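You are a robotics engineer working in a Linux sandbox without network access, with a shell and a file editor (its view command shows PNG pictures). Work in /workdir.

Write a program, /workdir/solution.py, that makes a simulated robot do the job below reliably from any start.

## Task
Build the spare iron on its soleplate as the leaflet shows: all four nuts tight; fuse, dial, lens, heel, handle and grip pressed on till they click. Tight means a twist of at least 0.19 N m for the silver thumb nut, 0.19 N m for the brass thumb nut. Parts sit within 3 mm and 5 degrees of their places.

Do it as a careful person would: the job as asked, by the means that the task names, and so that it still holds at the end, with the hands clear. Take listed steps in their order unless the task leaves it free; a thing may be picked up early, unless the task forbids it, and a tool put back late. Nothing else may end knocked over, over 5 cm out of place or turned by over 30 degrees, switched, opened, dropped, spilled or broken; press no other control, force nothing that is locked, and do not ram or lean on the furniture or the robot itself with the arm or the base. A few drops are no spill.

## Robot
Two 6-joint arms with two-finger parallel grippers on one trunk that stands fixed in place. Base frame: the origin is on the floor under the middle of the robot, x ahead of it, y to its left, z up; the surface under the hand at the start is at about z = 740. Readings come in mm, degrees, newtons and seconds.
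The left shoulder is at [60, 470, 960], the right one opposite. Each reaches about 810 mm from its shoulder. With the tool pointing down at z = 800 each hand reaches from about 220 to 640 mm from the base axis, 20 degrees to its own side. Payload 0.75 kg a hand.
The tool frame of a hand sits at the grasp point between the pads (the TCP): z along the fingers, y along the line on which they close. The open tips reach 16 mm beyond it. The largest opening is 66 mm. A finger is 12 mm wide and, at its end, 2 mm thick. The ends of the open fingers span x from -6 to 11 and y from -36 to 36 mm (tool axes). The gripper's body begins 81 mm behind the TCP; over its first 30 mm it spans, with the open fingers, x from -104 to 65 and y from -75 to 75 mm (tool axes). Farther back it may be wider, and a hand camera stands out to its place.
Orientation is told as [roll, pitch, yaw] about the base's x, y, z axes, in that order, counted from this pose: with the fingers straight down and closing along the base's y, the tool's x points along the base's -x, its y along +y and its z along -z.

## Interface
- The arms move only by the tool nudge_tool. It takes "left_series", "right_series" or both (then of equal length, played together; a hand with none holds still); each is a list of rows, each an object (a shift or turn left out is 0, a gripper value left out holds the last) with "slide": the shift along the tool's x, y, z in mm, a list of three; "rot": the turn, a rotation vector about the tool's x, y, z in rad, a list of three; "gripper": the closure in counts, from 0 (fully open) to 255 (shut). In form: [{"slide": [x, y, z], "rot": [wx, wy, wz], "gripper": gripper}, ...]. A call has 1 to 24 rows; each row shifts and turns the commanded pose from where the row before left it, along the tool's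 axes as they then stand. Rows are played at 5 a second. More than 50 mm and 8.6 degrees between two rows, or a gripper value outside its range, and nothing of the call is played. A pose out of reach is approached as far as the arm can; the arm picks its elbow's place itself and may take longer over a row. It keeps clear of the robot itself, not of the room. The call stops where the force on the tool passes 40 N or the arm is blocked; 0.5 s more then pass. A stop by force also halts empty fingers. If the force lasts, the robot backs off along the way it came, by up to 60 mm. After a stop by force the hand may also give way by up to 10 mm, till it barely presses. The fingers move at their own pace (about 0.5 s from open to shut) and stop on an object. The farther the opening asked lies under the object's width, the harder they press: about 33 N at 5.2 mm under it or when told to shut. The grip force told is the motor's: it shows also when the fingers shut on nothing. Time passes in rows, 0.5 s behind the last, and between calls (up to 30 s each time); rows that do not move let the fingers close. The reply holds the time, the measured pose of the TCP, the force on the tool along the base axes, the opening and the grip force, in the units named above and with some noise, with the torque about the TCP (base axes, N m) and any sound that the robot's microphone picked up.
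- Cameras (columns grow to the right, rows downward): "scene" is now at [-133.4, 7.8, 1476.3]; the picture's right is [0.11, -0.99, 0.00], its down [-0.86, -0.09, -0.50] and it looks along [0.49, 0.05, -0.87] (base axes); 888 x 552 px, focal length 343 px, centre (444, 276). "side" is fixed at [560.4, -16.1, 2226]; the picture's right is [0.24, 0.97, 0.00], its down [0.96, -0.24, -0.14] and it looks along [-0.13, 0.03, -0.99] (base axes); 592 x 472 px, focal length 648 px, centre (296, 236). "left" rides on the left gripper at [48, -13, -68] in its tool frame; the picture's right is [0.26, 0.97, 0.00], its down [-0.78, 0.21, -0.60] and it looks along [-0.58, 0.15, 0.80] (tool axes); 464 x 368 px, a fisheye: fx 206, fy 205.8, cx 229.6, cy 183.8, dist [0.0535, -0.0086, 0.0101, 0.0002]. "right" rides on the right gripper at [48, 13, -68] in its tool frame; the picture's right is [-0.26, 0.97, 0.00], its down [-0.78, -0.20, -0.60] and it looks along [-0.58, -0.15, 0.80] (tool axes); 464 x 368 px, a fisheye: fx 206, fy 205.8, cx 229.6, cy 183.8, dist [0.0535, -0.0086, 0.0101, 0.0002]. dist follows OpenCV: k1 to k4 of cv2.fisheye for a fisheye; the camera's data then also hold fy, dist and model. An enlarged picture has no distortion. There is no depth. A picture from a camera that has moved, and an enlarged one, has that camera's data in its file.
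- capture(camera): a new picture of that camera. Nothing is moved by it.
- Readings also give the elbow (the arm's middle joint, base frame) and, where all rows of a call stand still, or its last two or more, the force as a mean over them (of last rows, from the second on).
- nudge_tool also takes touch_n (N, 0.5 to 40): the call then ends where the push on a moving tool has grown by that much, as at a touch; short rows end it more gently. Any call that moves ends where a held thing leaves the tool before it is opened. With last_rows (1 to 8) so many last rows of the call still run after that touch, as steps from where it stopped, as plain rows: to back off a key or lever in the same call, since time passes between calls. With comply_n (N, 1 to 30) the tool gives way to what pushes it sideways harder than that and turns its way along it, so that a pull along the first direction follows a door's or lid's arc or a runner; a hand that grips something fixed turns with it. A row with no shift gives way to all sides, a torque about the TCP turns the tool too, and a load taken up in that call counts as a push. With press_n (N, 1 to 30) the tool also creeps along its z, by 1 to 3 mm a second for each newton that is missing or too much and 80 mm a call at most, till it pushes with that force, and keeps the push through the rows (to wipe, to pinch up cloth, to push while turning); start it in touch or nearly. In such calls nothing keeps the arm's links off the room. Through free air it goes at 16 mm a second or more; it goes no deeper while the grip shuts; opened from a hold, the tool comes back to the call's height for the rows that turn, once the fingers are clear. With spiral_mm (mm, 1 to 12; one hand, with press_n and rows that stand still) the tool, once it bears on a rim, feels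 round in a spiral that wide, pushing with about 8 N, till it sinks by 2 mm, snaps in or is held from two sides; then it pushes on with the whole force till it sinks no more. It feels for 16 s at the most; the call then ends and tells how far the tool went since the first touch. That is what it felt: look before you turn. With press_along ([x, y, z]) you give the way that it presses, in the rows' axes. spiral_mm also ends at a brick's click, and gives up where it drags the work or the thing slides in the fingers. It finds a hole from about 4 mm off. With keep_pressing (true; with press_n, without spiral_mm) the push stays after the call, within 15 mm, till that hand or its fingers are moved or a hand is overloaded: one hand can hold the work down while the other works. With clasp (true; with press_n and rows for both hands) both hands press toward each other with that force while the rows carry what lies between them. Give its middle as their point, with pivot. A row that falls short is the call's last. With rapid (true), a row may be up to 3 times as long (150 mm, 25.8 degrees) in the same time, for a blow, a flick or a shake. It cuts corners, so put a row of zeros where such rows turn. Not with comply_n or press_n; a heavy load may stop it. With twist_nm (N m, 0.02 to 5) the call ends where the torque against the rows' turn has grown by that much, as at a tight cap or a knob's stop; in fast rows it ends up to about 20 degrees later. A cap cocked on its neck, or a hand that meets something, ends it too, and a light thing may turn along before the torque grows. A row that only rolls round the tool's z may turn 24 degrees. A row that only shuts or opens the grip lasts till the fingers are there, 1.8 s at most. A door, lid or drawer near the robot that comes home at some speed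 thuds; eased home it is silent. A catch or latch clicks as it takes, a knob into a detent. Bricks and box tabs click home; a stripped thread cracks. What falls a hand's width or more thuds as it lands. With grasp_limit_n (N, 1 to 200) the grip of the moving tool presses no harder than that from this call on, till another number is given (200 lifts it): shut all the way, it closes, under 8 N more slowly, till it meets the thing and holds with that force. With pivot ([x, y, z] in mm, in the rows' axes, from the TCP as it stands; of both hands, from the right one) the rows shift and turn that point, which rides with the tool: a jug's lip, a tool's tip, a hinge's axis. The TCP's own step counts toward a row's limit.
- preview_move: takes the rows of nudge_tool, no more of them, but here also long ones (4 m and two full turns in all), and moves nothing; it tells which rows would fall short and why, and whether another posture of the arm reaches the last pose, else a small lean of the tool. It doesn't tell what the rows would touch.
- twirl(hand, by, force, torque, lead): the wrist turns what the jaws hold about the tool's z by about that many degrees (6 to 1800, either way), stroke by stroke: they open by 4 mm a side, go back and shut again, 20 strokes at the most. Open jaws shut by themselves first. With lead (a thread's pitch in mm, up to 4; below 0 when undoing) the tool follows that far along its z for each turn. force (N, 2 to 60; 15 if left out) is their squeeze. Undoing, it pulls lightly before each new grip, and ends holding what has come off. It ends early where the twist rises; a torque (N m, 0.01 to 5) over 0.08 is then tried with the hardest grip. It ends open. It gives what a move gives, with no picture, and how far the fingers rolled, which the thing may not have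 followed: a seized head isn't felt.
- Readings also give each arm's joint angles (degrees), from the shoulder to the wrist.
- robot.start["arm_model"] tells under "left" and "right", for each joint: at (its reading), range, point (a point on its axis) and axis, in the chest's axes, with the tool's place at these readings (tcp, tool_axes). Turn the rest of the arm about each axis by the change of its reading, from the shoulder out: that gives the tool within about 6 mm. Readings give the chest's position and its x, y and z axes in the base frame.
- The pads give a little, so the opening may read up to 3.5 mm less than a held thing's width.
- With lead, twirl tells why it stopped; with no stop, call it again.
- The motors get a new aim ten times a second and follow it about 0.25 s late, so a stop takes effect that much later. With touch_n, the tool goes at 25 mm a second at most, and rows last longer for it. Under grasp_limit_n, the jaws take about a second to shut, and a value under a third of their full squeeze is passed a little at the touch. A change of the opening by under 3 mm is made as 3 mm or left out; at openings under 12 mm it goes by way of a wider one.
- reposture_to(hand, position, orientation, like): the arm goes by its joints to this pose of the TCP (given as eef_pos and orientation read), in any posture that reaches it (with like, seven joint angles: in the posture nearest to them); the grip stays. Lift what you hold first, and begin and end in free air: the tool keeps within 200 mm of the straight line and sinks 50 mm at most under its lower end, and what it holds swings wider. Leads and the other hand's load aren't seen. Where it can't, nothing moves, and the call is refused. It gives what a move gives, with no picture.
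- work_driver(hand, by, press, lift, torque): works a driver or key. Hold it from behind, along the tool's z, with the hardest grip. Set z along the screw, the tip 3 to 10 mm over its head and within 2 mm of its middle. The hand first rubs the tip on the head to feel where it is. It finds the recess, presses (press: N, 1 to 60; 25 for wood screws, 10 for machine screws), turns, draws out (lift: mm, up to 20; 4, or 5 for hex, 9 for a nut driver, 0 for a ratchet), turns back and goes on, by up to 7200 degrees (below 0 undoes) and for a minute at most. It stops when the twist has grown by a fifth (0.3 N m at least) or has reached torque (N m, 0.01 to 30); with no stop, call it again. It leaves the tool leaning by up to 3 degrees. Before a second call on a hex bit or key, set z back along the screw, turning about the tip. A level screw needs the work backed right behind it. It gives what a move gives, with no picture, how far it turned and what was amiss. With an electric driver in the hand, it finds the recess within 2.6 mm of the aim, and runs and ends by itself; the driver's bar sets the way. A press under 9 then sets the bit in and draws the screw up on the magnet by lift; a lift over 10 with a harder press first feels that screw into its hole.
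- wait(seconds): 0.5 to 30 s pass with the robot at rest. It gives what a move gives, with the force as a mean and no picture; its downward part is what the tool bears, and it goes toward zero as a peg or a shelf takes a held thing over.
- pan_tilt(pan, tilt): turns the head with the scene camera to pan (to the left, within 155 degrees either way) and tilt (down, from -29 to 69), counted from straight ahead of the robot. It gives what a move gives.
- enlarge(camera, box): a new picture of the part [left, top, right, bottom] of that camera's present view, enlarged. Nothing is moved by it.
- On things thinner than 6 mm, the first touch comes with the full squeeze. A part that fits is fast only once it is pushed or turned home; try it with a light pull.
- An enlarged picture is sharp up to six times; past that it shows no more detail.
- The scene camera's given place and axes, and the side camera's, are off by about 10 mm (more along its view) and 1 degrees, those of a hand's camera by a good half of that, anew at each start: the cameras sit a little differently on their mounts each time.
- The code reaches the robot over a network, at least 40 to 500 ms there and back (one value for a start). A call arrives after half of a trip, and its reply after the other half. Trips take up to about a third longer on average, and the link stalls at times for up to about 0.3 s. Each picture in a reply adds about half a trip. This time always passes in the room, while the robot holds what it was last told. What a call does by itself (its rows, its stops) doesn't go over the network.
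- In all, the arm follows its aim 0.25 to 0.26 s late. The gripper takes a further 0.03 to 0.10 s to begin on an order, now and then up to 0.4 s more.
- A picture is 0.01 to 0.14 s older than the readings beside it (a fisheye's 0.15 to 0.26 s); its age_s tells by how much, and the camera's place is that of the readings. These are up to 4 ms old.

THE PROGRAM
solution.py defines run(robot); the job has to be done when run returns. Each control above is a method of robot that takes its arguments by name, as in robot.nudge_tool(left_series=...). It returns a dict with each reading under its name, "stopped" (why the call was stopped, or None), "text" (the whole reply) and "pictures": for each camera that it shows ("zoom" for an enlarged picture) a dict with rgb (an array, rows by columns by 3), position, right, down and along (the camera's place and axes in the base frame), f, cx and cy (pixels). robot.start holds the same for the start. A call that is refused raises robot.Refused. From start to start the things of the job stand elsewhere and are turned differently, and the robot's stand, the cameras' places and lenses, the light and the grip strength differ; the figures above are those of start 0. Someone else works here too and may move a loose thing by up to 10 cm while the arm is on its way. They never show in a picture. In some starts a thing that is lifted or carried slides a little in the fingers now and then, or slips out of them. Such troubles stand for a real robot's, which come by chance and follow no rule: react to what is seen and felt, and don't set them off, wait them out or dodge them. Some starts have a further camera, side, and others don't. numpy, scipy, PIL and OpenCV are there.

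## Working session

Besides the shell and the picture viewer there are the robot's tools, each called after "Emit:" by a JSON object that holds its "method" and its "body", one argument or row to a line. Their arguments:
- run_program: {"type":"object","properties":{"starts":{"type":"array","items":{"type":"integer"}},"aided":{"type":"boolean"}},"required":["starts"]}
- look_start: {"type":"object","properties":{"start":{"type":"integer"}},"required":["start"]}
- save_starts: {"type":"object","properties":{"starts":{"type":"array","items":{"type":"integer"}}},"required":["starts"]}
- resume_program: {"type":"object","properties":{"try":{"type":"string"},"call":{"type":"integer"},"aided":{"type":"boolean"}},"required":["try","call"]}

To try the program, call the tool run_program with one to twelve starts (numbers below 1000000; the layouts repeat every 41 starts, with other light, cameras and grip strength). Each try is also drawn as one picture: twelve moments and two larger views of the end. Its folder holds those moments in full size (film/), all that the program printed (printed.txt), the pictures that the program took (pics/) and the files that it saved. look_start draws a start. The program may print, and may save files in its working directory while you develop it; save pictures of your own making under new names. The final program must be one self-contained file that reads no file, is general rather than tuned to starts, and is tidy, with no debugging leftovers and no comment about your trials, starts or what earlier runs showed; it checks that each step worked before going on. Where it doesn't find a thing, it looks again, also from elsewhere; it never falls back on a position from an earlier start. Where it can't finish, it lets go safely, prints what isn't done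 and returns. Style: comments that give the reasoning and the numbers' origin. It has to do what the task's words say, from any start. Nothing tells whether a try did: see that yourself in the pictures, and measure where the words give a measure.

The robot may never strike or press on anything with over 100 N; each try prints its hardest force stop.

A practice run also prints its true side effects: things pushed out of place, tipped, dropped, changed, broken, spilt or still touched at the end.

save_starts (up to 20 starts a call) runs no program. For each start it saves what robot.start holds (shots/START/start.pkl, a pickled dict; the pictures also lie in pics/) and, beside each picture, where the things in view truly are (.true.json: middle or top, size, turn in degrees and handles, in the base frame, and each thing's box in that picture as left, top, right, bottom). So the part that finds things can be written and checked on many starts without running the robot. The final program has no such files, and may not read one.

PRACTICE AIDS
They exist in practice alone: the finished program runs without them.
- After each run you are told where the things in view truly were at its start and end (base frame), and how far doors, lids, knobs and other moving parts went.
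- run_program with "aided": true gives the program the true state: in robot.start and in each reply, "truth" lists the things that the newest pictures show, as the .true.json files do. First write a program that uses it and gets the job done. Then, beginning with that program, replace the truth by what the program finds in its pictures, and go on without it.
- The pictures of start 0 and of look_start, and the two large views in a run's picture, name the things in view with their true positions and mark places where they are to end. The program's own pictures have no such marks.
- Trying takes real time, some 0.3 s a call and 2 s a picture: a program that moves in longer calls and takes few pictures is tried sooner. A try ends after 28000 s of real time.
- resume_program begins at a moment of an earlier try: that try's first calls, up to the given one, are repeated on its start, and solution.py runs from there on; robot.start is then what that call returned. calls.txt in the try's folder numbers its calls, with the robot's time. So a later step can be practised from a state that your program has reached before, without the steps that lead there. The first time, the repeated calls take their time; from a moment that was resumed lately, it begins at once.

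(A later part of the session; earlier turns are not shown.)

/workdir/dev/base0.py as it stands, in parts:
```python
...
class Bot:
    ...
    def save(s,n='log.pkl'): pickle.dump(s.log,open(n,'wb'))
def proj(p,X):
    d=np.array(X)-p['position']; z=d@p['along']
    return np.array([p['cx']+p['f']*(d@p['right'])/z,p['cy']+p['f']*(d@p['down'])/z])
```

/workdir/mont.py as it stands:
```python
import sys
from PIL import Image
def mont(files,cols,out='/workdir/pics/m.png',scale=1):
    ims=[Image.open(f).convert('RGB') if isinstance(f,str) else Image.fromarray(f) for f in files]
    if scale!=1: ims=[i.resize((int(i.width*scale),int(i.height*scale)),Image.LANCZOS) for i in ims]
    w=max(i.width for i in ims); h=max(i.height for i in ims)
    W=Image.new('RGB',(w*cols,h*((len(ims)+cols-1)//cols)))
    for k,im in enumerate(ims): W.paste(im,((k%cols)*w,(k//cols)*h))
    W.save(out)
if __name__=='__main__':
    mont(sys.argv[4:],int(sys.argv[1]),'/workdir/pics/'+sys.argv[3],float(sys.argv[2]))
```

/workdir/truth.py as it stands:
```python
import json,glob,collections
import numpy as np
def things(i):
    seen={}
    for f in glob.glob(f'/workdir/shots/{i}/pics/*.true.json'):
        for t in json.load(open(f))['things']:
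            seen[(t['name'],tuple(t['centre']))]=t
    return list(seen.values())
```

```bash
mkdir -p /workdir/src && cd /workdir && cat > src/10_geom.py <<'EOF'
"""Builds the spare iron on its soleplate, step by step as the leaflet shows.

Lengths are in mm, angles in radians unless a name or comment says degrees. A pose is a 4 x 4 matrix.
"""
import itertools
import math

import cv2
import numpy as np
from scipy.spatial.transform import Rotation

cv2.setNumThreads(1)
rad = math.radians
UP = np.array([0.0, 0.0, 1.0])


# ---------------------------------------------------------------------------------------------------------------------
# Poses and meshes
# ---------------------------------------------------------------------------------------------------------------------

def unit(v):
    v = np.asarray(v, float)
    return v / np.maximum(np.linalg.norm(v, axis=-1, keepdims=True), 1e-12)


def pose(rotation=None, at=(0, 0, 0)):
    T = np.eye(4)
    if rotation is not None:
        T[:3, :3] = rotation
    T[:3, 3] = at
    return T


def shift(x, y=None, z=None):
    return pose(at=x if y is None else (x, y, z))


def rotation_of(vector):
    return cv2.Rodrigues(np.asarray(vector, float))[0]


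def vector_of(rotation):
    return Rotation.from_matrix(rotation[:3, :3]).as_rotvec()


def turn(vector, about=(0, 0, 0)):
    """The turn by a rotation vector about a point."""
    R = rotation_of(vector)
    return pose(R, about - R @ about)


def rot_x(a):
    return turn((a, 0, 0))


def rot_y(a):
    return turn((0, a, 0))


def rot_z(a):
    return turn((0, 0, a))


def inv(T):
    return pose(T[:3, :3].T, -T[:3, :3].T @ T[:3, 3])


def apply(T, points):
    return np.asarray(points, float) @ T[:3, :3].T + T[:3, 3]


def angle_between(a, b):
    return math.acos(float(np.clip(unit(a) @ unit(b), -1, 1)))


def wrap(a):
    return (a + math.pi) % (2 * math.pi) - math.pi


def blend(A, B, t):
    """The pose a fraction t of the way from A to B."""
    return pose(A[:3, :3] @ rotation_of(t * vector_of(A[:3, :3].T @ B[:3, :3])), A[:3, 3] + t * (B[:3, 3] - A[:3, 3]))


class Shape:
    """A mesh. Each edge knows the normals of its two faces, so that outlines and creases can be told in any view."""

    def __init__(self, triangles, ends, normals, sharp):
        self.triangles, self.ends, self.normals, self.sharp = triangles, ends, normals, sharp
        self.points = np.unique(ends.reshape(-1, 3).round(3), axis=0)
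        self.middle = (self.points.min(0) + self.points.max(0)) / 2
        self.radius = np.linalg.norm(self.points - self.middle, axis=1).max()

    def __add__(self, other):
        return Shape(*(np.concatenate([getattr(self, k), getattr(other, k)])
                       for k in ("triangles", "ends", "normals", "sharp")))

    def moved(self, T):
        return Shape(apply(T, self.triangles), apply(T, self.ends), self.normals @ T[:3, :3].T, self.sharp)


def loft(*rings, tube=False, crease=35):
    """A solid skinned over rings of points (anticlockwise, from the bottom up). A tube's last ring joins its first."""
    rings = np.array(rings, float)
    count, n = rings.shape[:2]
    points = rings.reshape(-1, 3)
    faces = [[k * n + i, k * n + (i + 1) % n, (k + 1) % count * n + (i + 1) % n, (k + 1) % count * n + i]
             for k in range(count if tube else count - 1) for i in range(n)]
    if not tube:
        faces += [list(range(n))[::-1], list(range((count - 1) * n, count * n))]
    triangles, sides = [], {}
    for face in faces:
        fan = np.array([[face[0], b, c] for b, c in zip(face[1:], face[2:])])
        corners = points[fan]
        normal = unit(np.cross(corners[:, 1] - corners[:, 0], corners[:, 2] - corners[:, 0]).sum(0))
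        triangles.append(corners)
        for a, b in zip(face, face[1:] + face[:1]):
            sides.setdefault((min(a, b), max(a, b)), []).append(normal)
    normals = np.array(list(sides.values()))
    sharp = (normals[:, 0] * normals[:, 1]).sum(1) < math.cos(rad(crease))
    return Shape(np.concatenate(triangles), points[np.array(list(sides))], normals, sharp)


def ring(outline, z):
    outline = np.asarray(outline, float)
    return np.column_stack([outline, np.broadcast_to(z, len(outline))])


def circle(r, x=0.0, y=0.0, n=24):
    a = np.arange(n) * 2 * math.pi / n
    r = r * (1 + 3.3 / n ** 2)  # puts the polygon's mean radius, not its corners, on the circle
    return np.column_stack([x + r * np.cos(a), y + r * np.sin(a)])


def rectangle(x0, x1, y0, y1):
    return np.array([[x0, y0], [x1, y0], [x1, y1], [x0, y1]], float)


def prism(outline, z0, z1):
    return loft(ring(outline, z0), ring(outline, z1))


def lathe(profile, x=0.0, y=0.0, n=24, **kind):
    """A solid of revolution from (radius, height) pairs."""
    return loft(*(ring(circle(r, x, y, n), z) for r, z in profile), **kind)


def mark(outline, z, facing=1):
    """A line drawn on a level face, such as the rim of a hole."""
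    points = ring(outline, z)
    ends = np.stack([points, np.roll(points, -1, 0)], 1)
    return Shape(np.zeros((0, 3, 3)), ends, np.broadcast_to(UP * facing, ends.shape), np.ones(len(ends), bool))
EOF
cat > src/30_vision.py <<'EOF'


# ---------------------------------------------------------------------------------------------------------------------
# Fitting models to pictures
# ---------------------------------------------------------------------------------------------------------------------

class View:
    """A picture with its camera. The pose T (camera to world) starts as given and is corrected by what is seen."""

    def __init__(self, picture):
        self.rgb = np.ascontiguousarray(picture["rgb"][..., :3])
        u, _, vt = np.linalg.svd(np.column_stack([picture["right"], picture["down"], picture["along"]]))
        self.T = pose(u @ vt, picture["position"])
        self.f = np.array([picture["f"], picture.get("fy", picture["f"])], float)
        self.centre = np.array([picture["cx"], picture["cy"]], float) - 0.5  # to the middles of pixels
        self.dist = picture["dist"] if picture.get("model") == "fisheye" else None
        self.size = np.array(self.rgb.shape[1::-1])
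        self.smooth = cv2.GaussianBlur(self.rgb.astype(np.float32), (0, 0), 0.8)
        self.maps = {}

    def pixels(self, P):
        """Pixels of points given in the camera's axes."""
        if self.dist is None:
            return P[..., :2] / np.maximum(P[..., 2:], 1e-3) * self.f + self.centre
        r = np.maximum(np.hypot(P[..., 0], P[..., 1]), 1e-9)
        a = np.arctan2(r, P[..., 2])
        k, s = self.dist, a * a
        return P[..., :2] * (a * (1 + s * (k[0] + s * (k[1] + s * (k[2] + s * k[3])))) / r)[..., None] * self.f + self.centre

    def project(self, points):
        return self.pixels(apply(inv(self.T), points))

    def rays(self, pixels):
        """World directions through pixels."""
        p = (np.asarray(pixels, float) - self.centre) / self.f
        if self.dist is None:
            return unit(np.concatenate([p, np.ones_like(p[..., :1])], -1)) @ self.T[:3, :3].T
        r = np.maximum(np.linalg.norm(p, axis=-1, keepdims=True), 1e-9)
        a, k = r, self.dist
        for _ in range(8):
            s = a * a
            a = r / (1 + s * (k[0] + s * (k[1] + s * (k[2] + s * k[3]))))
        return np.concatenate([p / r * np.sin(a), np.cos(a)], -1) @ self.T[:3, :3].T

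    def on_level(self, pixels, z):
        """Where the rays through pixels meet the level z."""
        d = self.rays(pixels)
        return self.T[:3, 3] + d * ((z - self.T[2, 3]) / np.minimum(d[..., 2:], -1e-3))

    def inside(self, pixels, margin=3):
        ok = ((pixels > margin) & (pixels < self.size - 1 - margin)).all(-1)
        if self.dist is not None:  # the fisheye's picture ends in a circle
            ok &= np.linalg.norm(pixels - self.centre, axis=-1) < 232 - margin
        return ok

    def colours(self, pixels):
        p = np.asarray(pixels, np.float32)
        flat = p.reshape(len(p), -1, 2)
        return cv2.remap(self.smooth, flat, None, cv2.INTER_LINEAR, borderMode=cv2.BORDER_REPLICATE).reshape(*p.shape[:-1], 3)

    def edge_map(self, blur):
        """Thin edges as (cos, sin) of twice their direction, blurred. A model's outline that lies along an edge
        scores about 1 on it, and clutter scores 0 on average."""
        if blur not in self.maps:
            gx, gy = (cv2.Sobel(self.smooth, cv2.CV_32F, dx, 1 - dx, scale=0.125) for dx in (1, 0))
            c, s = (gx * gx - gy * gy).mean(2), 2 * (gx * gy).mean(2)
            power = np.hypot(c, s) + 1e-6
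            a = 0.5 * np.arctan2(s, c)
            y, x = np.indices(power.shape, np.float32)
            crest = np.ones(power.shape, bool)
            for way in (1, -1):
                crest &= power >= cv2.remap(power, x + way * np.cos(a), y + way * np.sin(a), cv2.INTER_LINEAR)
            strength = crest * edge_worth(np.sqrt(power), self.smooth.mean(2)) / power
            self.maps[blur] = cv2.GaussianBlur(np.dstack([c * strength, s * strength]), (0, 0), blur) * (2.5 * blur)
        return self.maps[blur]


def edge_worth(slope, brightness):
    """0 for a slope within the grain (about 1 grey level a pixel), toward 1 for a clear edge."""
    excess = np.maximum(slope - 0.7, 0)
    return excess / (excess + 0.6 + 0.008 * brightness)


def hidden(P, triangles, slack):
    """Which of the points lie more than slack behind one of the triangles, all in the camera's axes."""
    a, b, c = triangles.transpose(1, 0, 2)
    normal = np.cross(b - a, c - a)
    level = (normal * a).sum(1)
    front = level < 0
    a, b, c, normal, level = a[front], b[front], c[front], normal[front], level[front]
    distance = np.linalg.norm(P, axis=1)
    d = (P / distance[:, None]).astype(np.float32)
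    within = d @ np.cross(a, b).T.astype(np.float32) <= 0
    within &= d @ np.cross(b, c).T.astype(np.float32) <= 0
    within &= d @ np.cross(c, a).T.astype(np.float32) <= 0
    i, j = np.nonzero(within)
    depth = level[j] / np.minimum((d[i] * normal[j]).sum(1), -1e-9)
    out = np.zeros(len(P), bool)
    out[i[depth < distance[i] - slack]] = True
    return out


def visible_edges(view, shape, T, screens=(), count=300, own_cover=True):
    """Points spread over the edges that the view should show of a shape at pose T, their tangents (both in the
    shape's axes) and whether they are on an outline. screens are (shape, pose) pairs that may hide them."""
    C = inv(view.T) @ T
    toward = unit(inv(C)[:3, 3] - shape.ends.mean(1))
    facing = np.einsum("ijk,ik->ij", shape.normals, toward)
    outline = facing[:, 0] * facing[:, 1] < 0
    chosen = np.nonzero(outline | shape.sharp & (facing.max(1) > 0))[0]
    ends = shape.ends[chosen]
    # Long edges are cut up, so that the spacing is even in the picture.
    pieces = np.ceil(np.linalg.norm(ends[:, 1] - ends[:, 0], axis=1) / 8 + 1e-6).astype(int)
    edge = np.repeat(np.arange(len(ends)), pieces)
    step = (ends[edge, 1] - ends[edge, 0]) / pieces[edge, None]
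    first = ends[edge, 0] + step * (np.arange(len(edge)) - np.repeat(np.cumsum(pieces) - pieces, pieces))[:, None]
    A, B = apply(C, first), apply(C, first + step)
    a, b = view.pixels(A), view.pixels(B)
    length = np.linalg.norm(b - a, axis=1) * (view.inside(a) | view.inside(b)) * (np.minimum(A[:, 2], B[:, 2]) > 5)
    total = np.cumsum(length)
    if not len(total) or total[-1] < 8:
        return np.zeros((0, 3)), np.zeros((0, 3)), np.zeros(0, bool)
    n = int(min(count, total[-1] / 2))
    along = (np.arange(n) + 0.5) * total[-1] / n
    k = np.searchsorted(total, along)
    X = first[k] + step[k] * (1 - (total[k] - along) / length[k])[:, None]
    P = apply(C, X)
    keep = view.inside(view.pixels(P))
    if own_cover and keep.any():
        keep[keep] = ~hidden(P[keep], apply(C, shape.triangles), 0.7)
    for screen, S in screens:
        D = inv(view.T) @ S
        middle = apply(D, screen.middle)
        d = unit(P)
        near = keep & (np.linalg.norm(middle - d * np.maximum(d @ middle, 0)[:, None], axis=1) < screen.radius)
        if near.any():
            keep[near] = ~hidden(P[near], apply(D, screen.triangles), 0.7)
    return X[keep], unit(step[k])[keep], outline[chosen][edge][k][keep]


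def across(view, T, X, tangents):
    """Pixels of edge points, and the unit normals of their edges in the picture."""
    C = inv(view.T) @ T
    p = view.pixels(apply(C, X))
    t = unit(view.pixels(apply(C, X + 0.05 * tangents)) - p)
    return p, np.column_stack([t[:, 1], -t[:, 0]])


def edges_near(view, p, normals, reach):
    """Offsets (pixels along the normals) and worths of the edges within reach of each point."""
    s = np.arange(-reach - 2, reach + 3, dtype=float)
    lines = p[:, None, :] + s[None, :, None] * normals[:, None, :]
    side = 1.5 * np.column_stack([-normals[:, 1], normals[:, 0]])[:, None, :]
    left, mid, right = (view.colours(lines + k * side) for k in (-1, 0, 1))
    profile = (left + mid + right) / 3
    slope = np.sqrt((((profile[:, 2:] - profile[:, :-2]) / 2) ** 2).mean(2))
    crossing = np.sqrt((((right - left)[:, 2:-2] / 3) ** 2).mean(2))  # an edge that runs another way
    before, here, after = slope[:, :-2], slope[:, 1:-1], slope[:, 2:]
    crest = (here >= before) & (here > after) & (crossing < 0.6 * here + 0.3)
    offsets = s[2:-2] + 0.5 * (after - before) / np.maximum(2 * here - before - after, 1e-6) * crest
    # The camera's sharpening draws a faint second edge beside a strong one.
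    strongest = cv2.dilate(np.ascontiguousarray(here, np.float32), np.ones((1, 7), np.uint8))
    return offsets, crest * edge_worth(here, profile[:, 2:-2].mean(2)) * np.minimum(2 * here / (strongest + 1e-6), 1) ** 2


def matched(offsets, worth, moved, width):
    """For points that have moved along their normals, the offset to the likeliest edge and its weight."""
    gaps = offsets - moved[:, None]
    weights = worth / (1 + (gaps / width) ** 2) ** 2
    best = weights.argmax(1)
    rows = np.arange(len(best))
    return gaps[rows, best], weights[rows, best]


def slopes(view, T, X, normals, about):
    """How far each point moves along its normal per mm of shift and per radian of turn about a point (world axes)."""
    W = apply(T, X)
    p = view.project(W)
    g = np.stack([((view.project(W + 0.01 * e) - p) * normals).sum(1) / 0.01 for e in np.eye(3)], 1)
    return np.hstack([g, np.cross(W - about, g)])


def nudged(T, step, about):
    return shift(step[:3]) @ turn(step[3:], about) @ T


class Fit:
    """A fitted pose T, with the share of the model's edges that the picture bears out, the number of points looked at
    and the information matrix (shift of the shape's middle, turn about it)."""

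    def __init__(self, T, support=0.0, count=0, information=None):
        self.T, self.support, self.count = T, support, count
        self.information = np.zeros((6, 6)) if information is None else information


def fit(views, shape, T, screens=(), spread=(20, 20, 20, 0.3, 0.3, 0.3), reaches=(8, 4, 3), count=300, prior=None):
    """Moves a shape till its edges lie on those of the pictures. spread says how far (world axes: mm, then radians)
    it is likely to be from the prior pose, which is the first guess unless given."""
    prior = T if prior is None else prior
    stiffness = np.diag(1.0 / np.square(spread))
    H = np.zeros((6, 6))
    for reach in reaches:
        looks = []
        for view in views:
            X, tangents, _ = visible_edges(view, shape, T, screens, count)
            if len(X):
                p, normals = across(view, T, X, tangents)
                looks.append((view, X, p, normals, *edges_near(view, p, normals, reach)))
        if not looks:
            return Fit(T)
        for width in np.geomspace(reach * 0.8, max(reach * 0.3, 1.0), 4):
            about = apply(T, shape.middle)
            H, b = np.zeros((6, 6)), np.zeros(6)
            for view, X, p, normals, offsets, worth in looks:
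                gap, weight = matched(offsets, worth, ((view.project(apply(T, X)) - p) * normals).sum(1), width)
                J = slopes(view, T, X, normals, about)
                weight = weight * 0.25 / max(width, 1) ** 2  # neighbours share their errors: four count as one
                H += J.T @ (J * weight[:, None])
                b += J.T @ (gap * weight)
            off = np.concatenate([about - apply(prior, shape.middle), vector_of(T[:3, :3] @ prior[:3, :3].T)])
            T = nudged(T, np.linalg.solve(H + stiffness, b - stiffness @ off), about)
    weights = np.concatenate([matched(offsets, worth, ((view.project(apply(T, X)) - p) * normals).sum(1), 2.0)[1]
                              for view, X, p, normals, offsets, worth in looks])
    return Fit(T, float(weights.mean()), len(weights), H)


def best_shifts(view, p, normals, reach, blur=1.5, stride=1, keep=1):
    """The shifts in the picture, up to reach pixels, that lay the points best on edges, as (score, shift) pairs."""
    edges = view.edge_map(blur)[::stride, ::stride]
    r = int(reach / stride) + 1
    padded = cv2.copyMakeBorder(np.ascontiguousarray(edges), r, r, r, r, cv2.BORDER_CONSTANT)
    twice = np.column_stack([normals[:, 0] ** 2 - normals[:, 1] ** 2, 2 * normals[:, 0] * normals[:, 1]]).astype(np.float32)
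    cells = np.clip(np.round(p / stride).astype(int), 0, np.array(edges.shape[1::-1]) - 1)
    low, high = cells.min(0), cells.max(0)
    stencil = np.zeros((*(high - low + 1)[::-1], 2), np.float32)
    np.add.at(stencil, (cells[:, 1] - low[1], cells[:, 0] - low[0]), twice)
    score = cv2.matchTemplate(padded[low[1]:high[1] + 2 * r + 1, low[0]:high[0] + 2 * r + 1], stencil, cv2.TM_CCORR) / len(p)
    found = []
    for _ in range(keep):
        y, x = np.unravel_index(score.argmax(), score.shape)
        found.append((float(score[y, x]), np.array([x - r, y - r], float) * stride))
        cv2.circle(score, (int(x), int(y)), int(3 * blur / stride) + 2, -1.0, -1)
    return found
EOF
cat > dev/dv.py <<'EOF'
# dev helpers: loads src/*.py up to a given prefix
import glob,os,pickle,json,sys,time
def _load(upto='99'):
    for f in sorted(glob.glob('/workdir/src/*.py')):
        if os.path.basename(f)[:2]<=upto: exec(compile(open(f).read(),f,'exec'),globals())
_load(os.environ.get('UPTO','99'))
from PIL import Image
np.set_printoptions(suppress=True,precision=2,linewidth=200)
sys.path.insert(0,'/workdir')
from mont import mont
def loadpic(path):
    d=json.load(open(path[:-4]+'.json')); d['rgb']=np.array(Image.open(path).convert('RGB')); return d
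def draw(view,items,screens=(),scale=1,img=None,count=1500,color=(255,0,255)):
    if img is None: img=cv2.resize(view.rgb,None,fx=scale,fy=scale,interpolation=cv2.INTER_CUBIC)
    for k,(sh,T) in enumerate(items):
        X,t,o=visible_edges(view,sh,T,list(screens)+[it for j,it in enumerate(items) if j!=k],count)
        if not len(X): continue
        p=(view.project(apply(T,X))+0.5)*scale-0.5
        for q in np.round(p).astype(int):
            if 0<=q[0]<img.shape[1] and 0<=q[1]<img.shape[0]: img[q[1],q[0]]=color
    return img
def rectify(views,x0,x1,y0,y1,z,res=4,T=np.eye(4),grid=10):
    # top view in frame T: columns +x, rows -y
    xs=x0+(np.arange(int((x1-x0)*res))+.5)/res; ys=y1-(np.arange(int((y1-y0)*res))+.5)/res
    X,Y=np.meshgrid(xs,ys); P=apply(T,np.dstack([X,Y,np.full_like(X,z)]))
    out=np.zeros((*X.shape,3),np.uint8)
    for v in views:
        p=v.project(P).astype(np.float32); ok=v.inside(p,0)
        out[ok]=cv2.remap(v.rgb,p,None,cv2.INTER_CUBIC)[ok]
    if grid:
        for x in np.arange(np.ceil(x0/grid)*grid,x1,grid):
            c=int((x-x0)*res); out[::4,c]=(255,0,0); cv2.putText(out,'%d'%x,(c+1,10),0,0.33,(0,0,255),1)
        for y in np.arange(np.ceil(y0/grid)*grid+1e-6,y1,grid):
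            c=int((y1-y)*res); out[c,::4]=(255,0,0); cv2.putText(out,'%d'%round(y),(1,c-1),0,0.33,(0,0,255),1)
    return out
def tpose(t): return shift(t['centre'])@rot_z(rad(t['yaw']))
EOF
cat > /tmp/a.py <<'EOF'
import sys; sys.path.insert(0,'/workdir/dev')
from dv import *
from truth import things
P='runs/005_start0/pics/%03d_zoom.png'
side=[View(loadpic(P%i)) for i in range(82,102,2)]; scene=[View(loadpic(P%i)) for i in range(83,102,2)]
S=None
for t in things(0):
    if t['size'][0]==t['size'][1]:
        z0,z1=t['foot_top_z']; r=t['size'][0]/2-(0.3 if t['size'][0]>20 else 0)
        if 'lens' in t['name']: continue
        s=lathe([(r,z0),(r,z1)],*t['centre'][:2]); S=s if S is None else S+s
out={}
for name,vs in (('side',side),('scene',scene)):
    T=np.eye(4)
    # per-view shift -> 6dof
    rowsJ=[];rhs=[]
    for v in vs:
        X,t,o=visible_edges(v,S,T)
        if len(X)<60: continue
        p,n=across(v,T,X,t); (sc,d),=best_shifts(v,p,n,80,2)
        print(name,len(X),round(sc,2),d)
        if sc>0.3:
            rowsJ.append(slopes(v,T,X,n,S.middle)); rhs.append(n@d)
    J=np.vstack(rowsJ); b=np.concatenate(rhs); K=np.diag(1/np.square([10,10,10,.02,.02,.02]))*20
    T=nudged(T,np.linalg.solve(J.T@J+K,J.T@b),S.middle)
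    F=fit(vs,S,T,reaches=(12,8,4,3,3),count=800)
    print(F.support,F.count,np.degrees(vector_of(F.T)),inv(F.T)@vs[0].T[:,3]-vs[0].T[:,3])
    out[name]=inv(F.T)@vs[0].T
    for v in vs: v.T=out[name]
pickle.dump(out,open('dev/cam005.pkl','wb'))
a=rectify(side,220,760,-470,580,748,1.7,grid=50); b=rectify(scene,220,760,-470,580,748,1.7,grid=50)
Image.fromarray(np.hstack([a,b])).save('pics/m.png')
EOF
python3 /tmp/a.py
```

```text
side 173 0.52 [ 29. -17.]
side 300 0.75 [ 26. -16.]
side 154 0.44 [ 15. -16.]
side 140 0.86 [ 17. -27.]
side 230 0.82 [ 13. -26.]
side 279 0.78 [ 16. -28.]
0.7855516679075678 1356 [ 0.26  0.26 -0.55] [ -1.17  -2.47 -11.01   0.  ]
scene 127 0.78 [ 20. -30.]
scene 300 0.3 [ 22. -30.]
scene 300 0.45 [ 21. -30.]
scene 127 0.8 [ 20. -30.]
scene 300 0.58 [ 21. -30.]
scene 203 0.86 [  4. -44.]
scene 300 0.62 [  5. -45.]
scene 253 0.64 [  5. -48.]
scene 203 0.87 [  4. -44.]
scene 300 0.53 [  5. -47.]
0.7758218413694533 2908 [-0.85 -0.76  0.12] [-10.15  -3.88   7.49   0.  ]
```

View /workdir/pics/m.png

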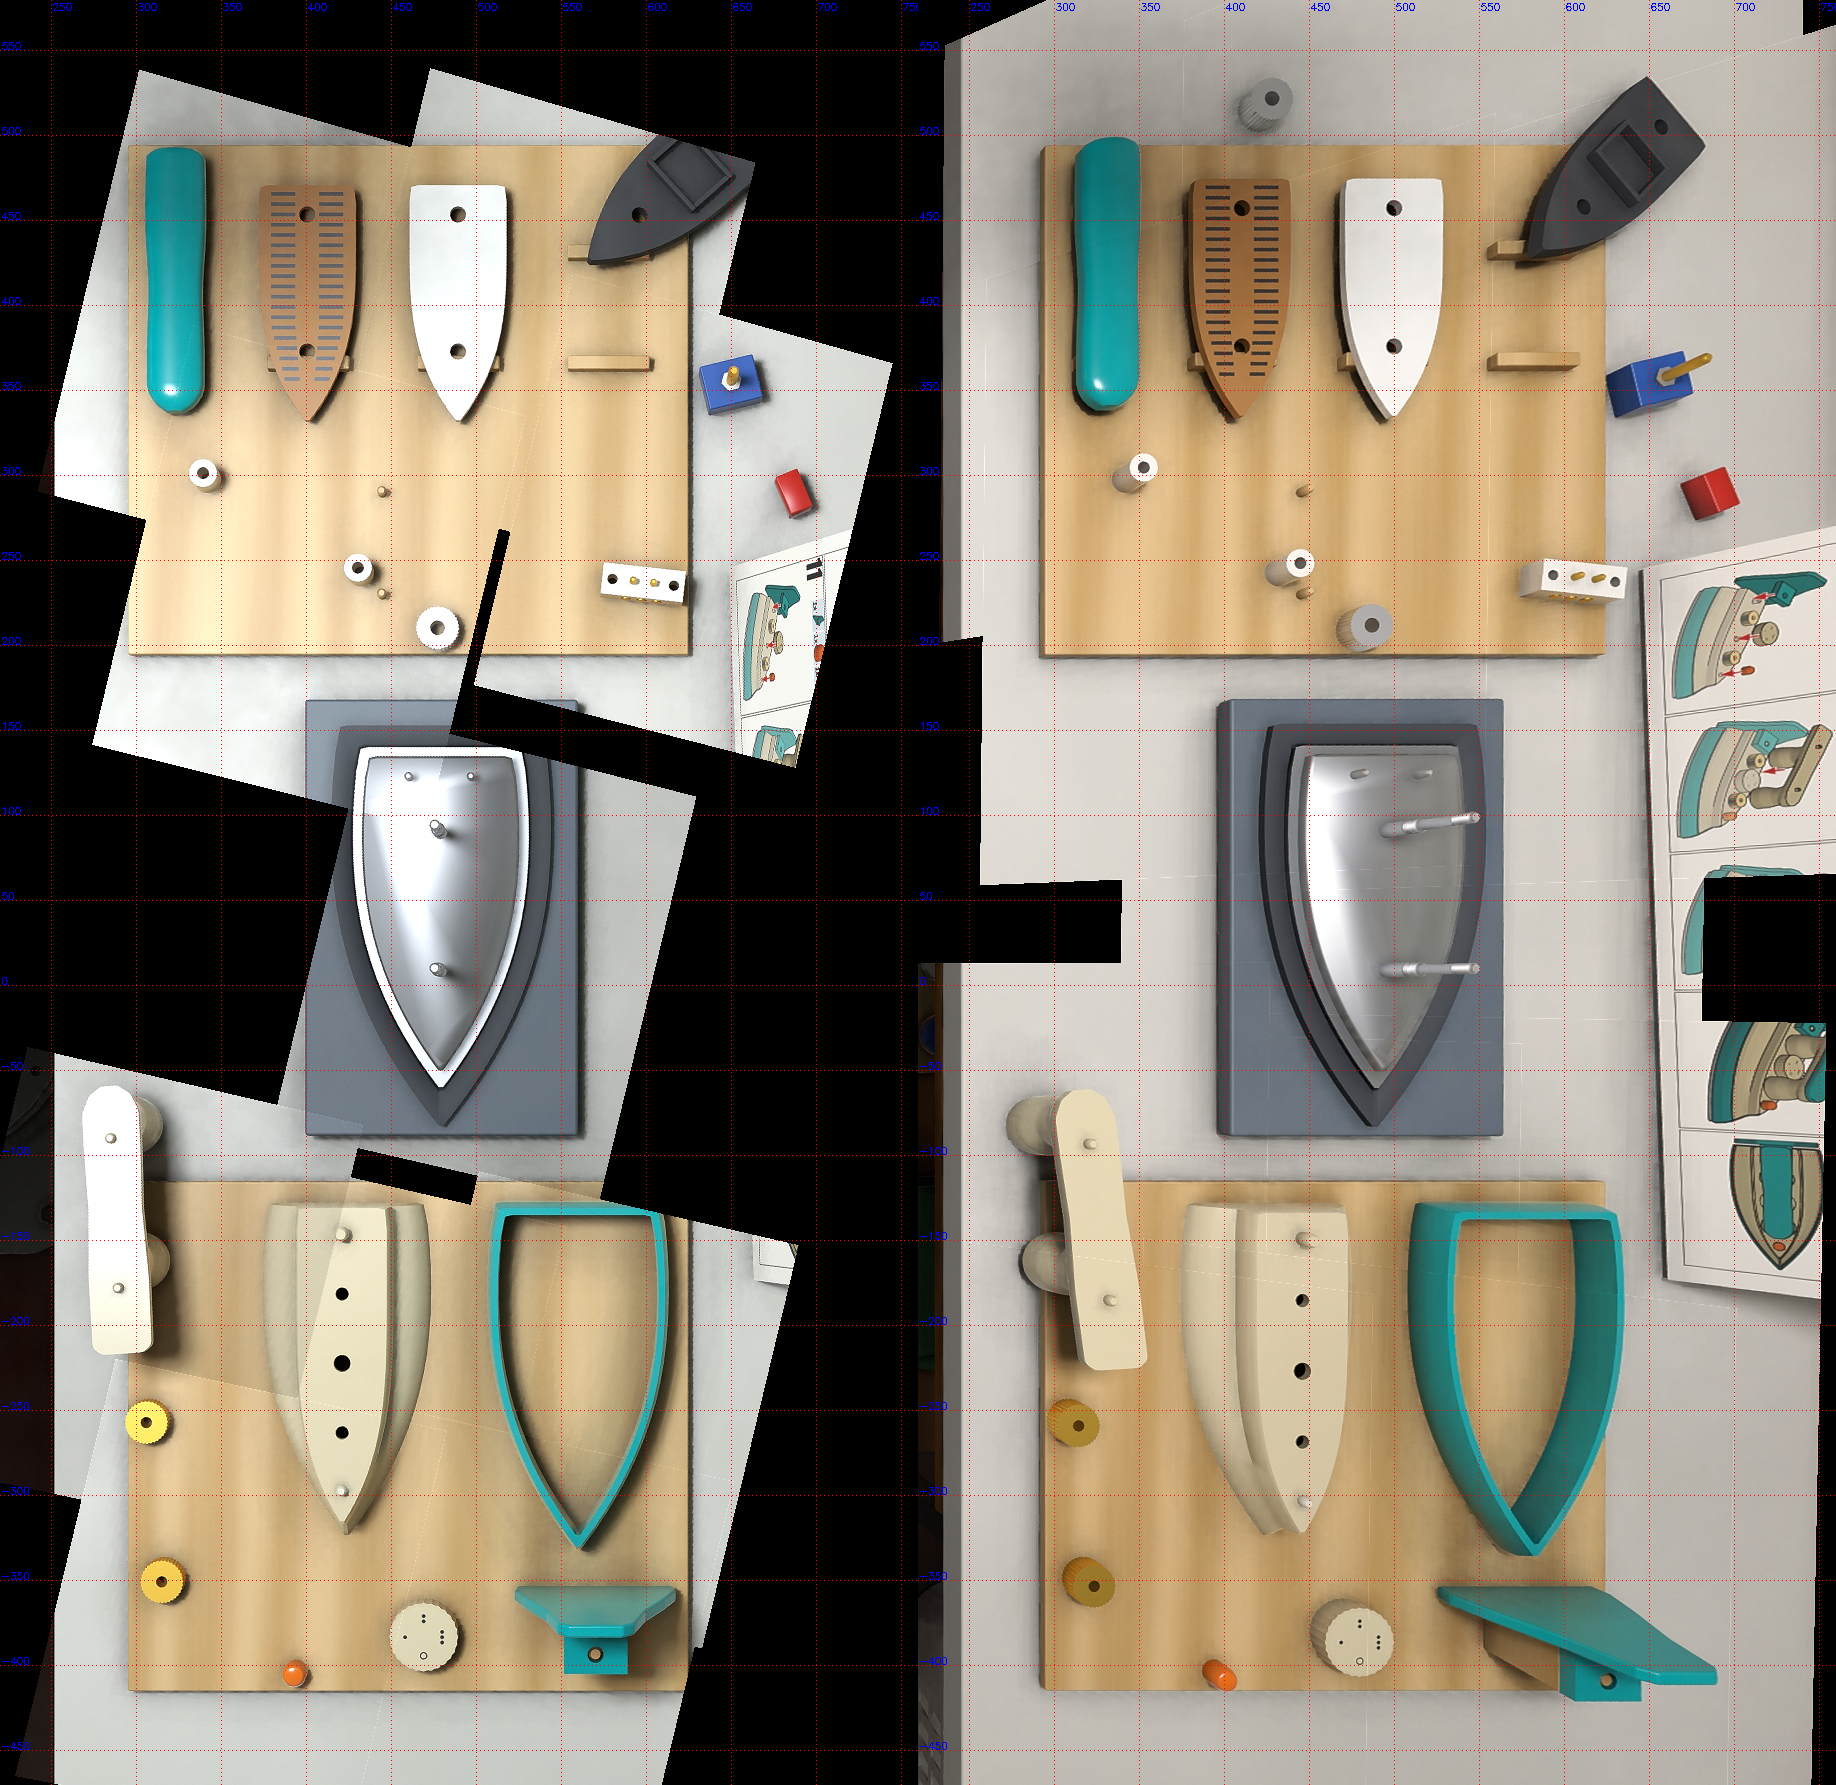

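```bash
cd /workdir; cat >> dev/dv.py <<'EOF'
def run005():
    P='/workdir/runs/005_start0/pics/%03d_zoom.png'
    C=pickle.load(open('/workdir/dev/cam005.pkl','rb'))
    side=[View(loadpic(P%i)) for i in range(82,102,2)]; scene=[View(loadpic(P%i)) for i in range(83,102,2)]
    for v in side: v.T=C['side']
    for v in scene: v.T=C['scene']
    return side,scene
J0=shift(480,39,740)@rot_z(rad(-90))
def triang(v1,p1,v2,p2):
    A=np.zeros((3,3)); b=np.zeros(3)
    for v,p in ((v1,p1),(v2,p2)):
        d=v.rays(np.array(p,float)); M=np.eye(3)-np.outer(d,d); A+=M; b+=M@v.T[:3,3]
    return np.linalg.solve(A,b)
EOF
cat > /tmp/a.py <<'EOF'
import sys; sys.path.insert(0,'/workdir/dev')
from dv import *
side,scene=run005()
a=rectify(side[1:]+side[:1],-135,135,-85,85,16,5,T=J0)
# vertical plane through the studs seen by scene
Tv=J0@rot_x(rad(90))
b=rectify(scene[:1],-135,135,-50,80,0,5,T=Tv)
Image.fromarray(np.vstack([a,b])).save('pics/m.png')
EOF
python3 /tmp/a.py
```

```text
(no output)
```

View /workdir/pics/m.png

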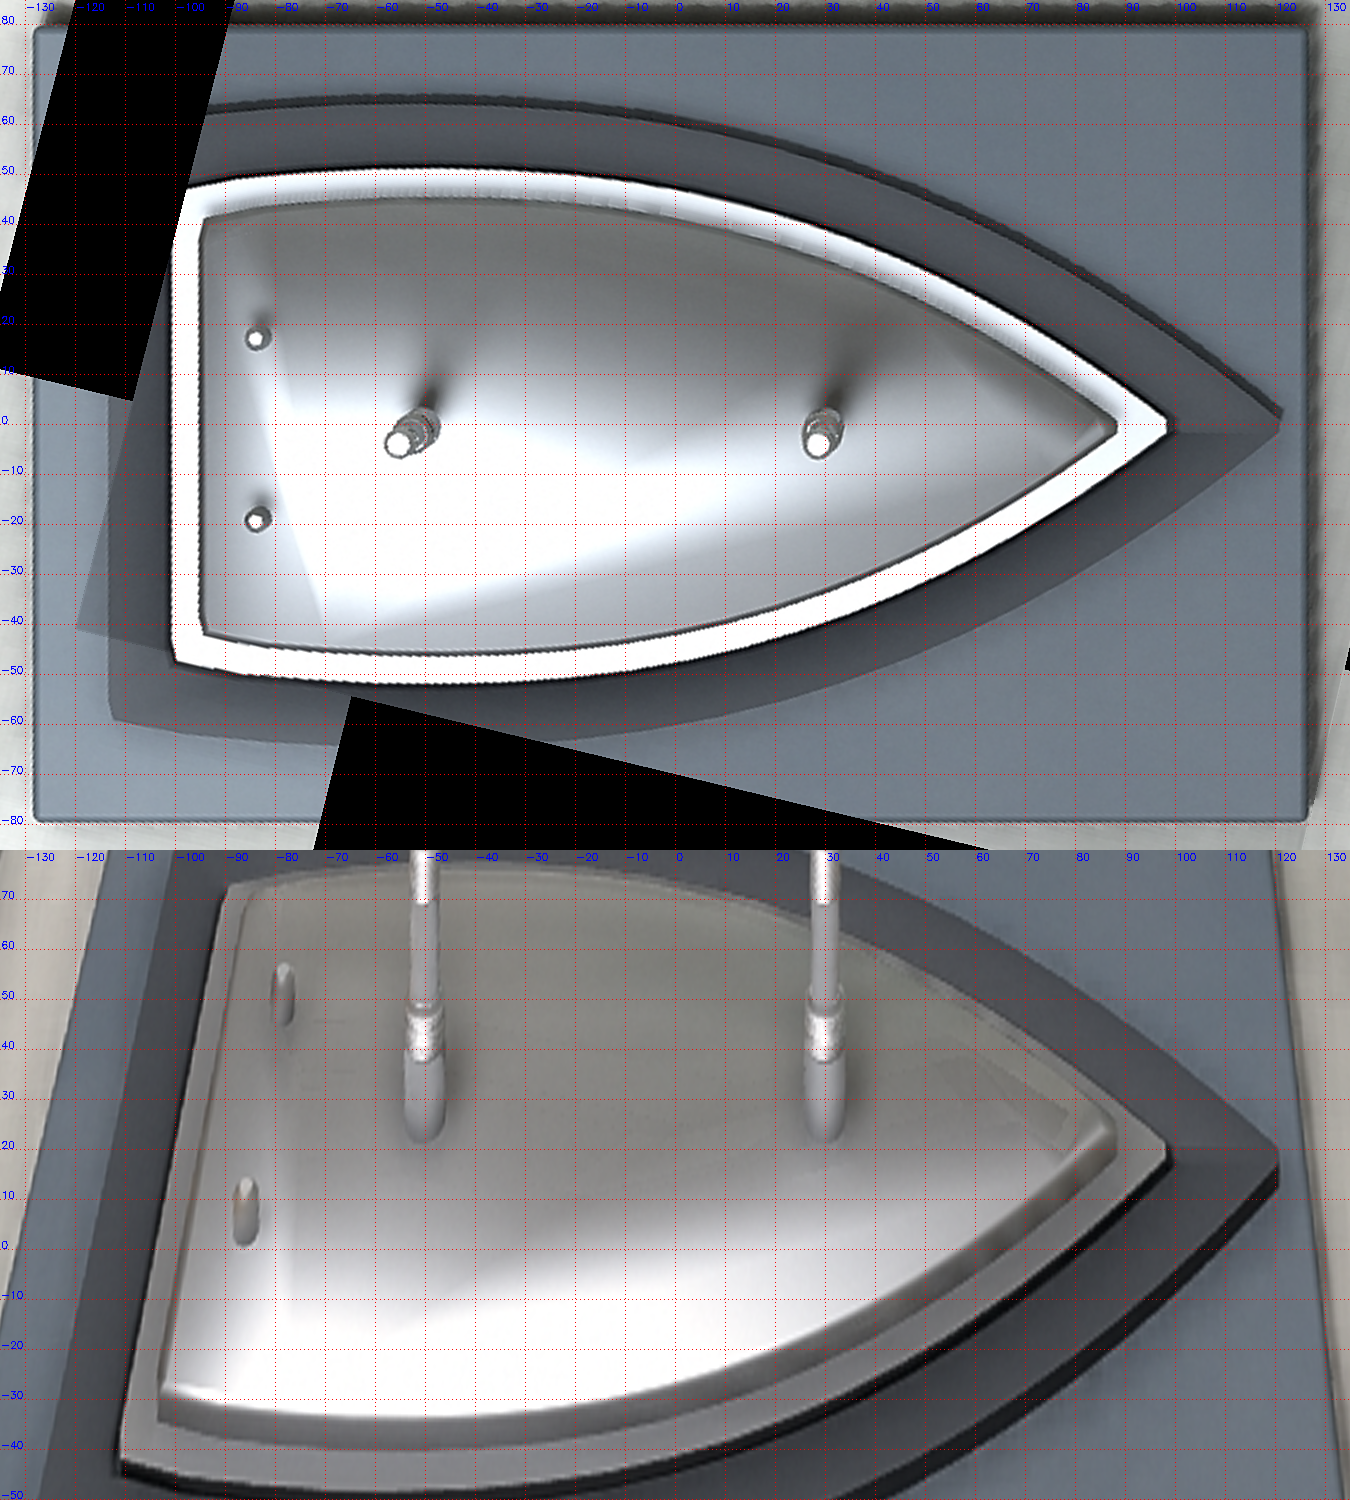

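```bash
cd /workdir; cat > dev/rough.py <<'EOF'
from dv import *
from scipy.interpolate import CubicSpline
def hull(xs,ws,n=20):
    x=np.linspace(xs[0],xs[-1],n); w=CubicSpline(xs,ws)(x)
    return np.vstack([np.column_stack([x,-w]),np.column_stack([x,w])[::-1]])
SOLE=hull([-100,-50,0,50,99],[47,51.5,47,30.5,1])
NEST=hull([-112.5,-50,0,60,121],[59,64.3,59.5,39.5,1.5])
BENCH=prism(rectangle(-128,128,-80,80),0,12)+prism(NEST,12,16)+prism(SOLE,16,21)+prism(rectangle(-455,-155,-185,145),0,8)+prism(rectangle(155,455,-185,145),0,8)
for x in (-50,30): BENCH=BENCH+lathe([(4,25),(4,48),(3,48.5),(3,84),(2,85)],x,0,12)
def locate(v,S,T,reach=40,screens=()):
    best=None
    for roll in (0,-2.5,2.5,-5,5):
        T1=turn(v.T[:3,2]*rad(roll),v.T[:3,3])@T
        X,t,o=visible_edges(v,S,T1,screens,400); p,n=across(v,T1,X,t)
        for sc,d in best_shifts(v,p,n,reach,2.5,keep=2):
            w=np.cross(v.rays(v.centre),v.rays(v.centre+d))
            F=fit([v],S,turn(w,v.T[:3,3])@T1,screens,spread=(50,50,50,.3,.3,.3),reaches=(10,6,3),count=500)
            if best is None or F.support>best.support: best=F
    return best
EOF
cat > /tmp/a.py <<'EOF'
import sys; sys.path.insert(0,'/workdir/dev')
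from rough import *
ims=[]
for s in (0,1,2):
    L=pickle.load(open(f'runs/006_start{s}/log.pkl','rb')); tr=pickle.load(open(f'runs/006_start{s}/truth.pkl','rb'))
    e=[t for t in tr if 'element' in t['name']][0]['centre']; J=shift(e[0]+78,e[1]-360,740)@rot_z(rad(-90))
    for e in L:
        if e['tag']!='hand': continue
        (h,p),=e['r']['pictures'].items(); v=View(p)
        t0=time.time(); F=locate(v,BENCH,J); E=J@inv(F.T)
        tcp=np.array(e['r'][h+'_eef_pos'])
        print(s,h,'%.2f'%F.support,F.count,'rot',np.degrees(vector_of(E)),'cam',apply(E,v.T[:3,3])-v.T[:3,3],'tcp',apply(E,tcp)-tcp,e['r'][h+'_joint angles'],'%.1fs'%(time.time()-t0))
        if s==0: ims.append(draw(v,[(BENCH,F.T)]))
mont(ims,4)
EOF
python3 /tmp/a.py
```

```text
Traceback (most recent call last):
  File "/tmp/a.py", line 11, in <module>
    tcp=np.array(e['r'][h+'_eef_pos'])
                 ~~~~~~^^^^^^^^^^^^^^
KeyError: 'left_eef_pos'
```

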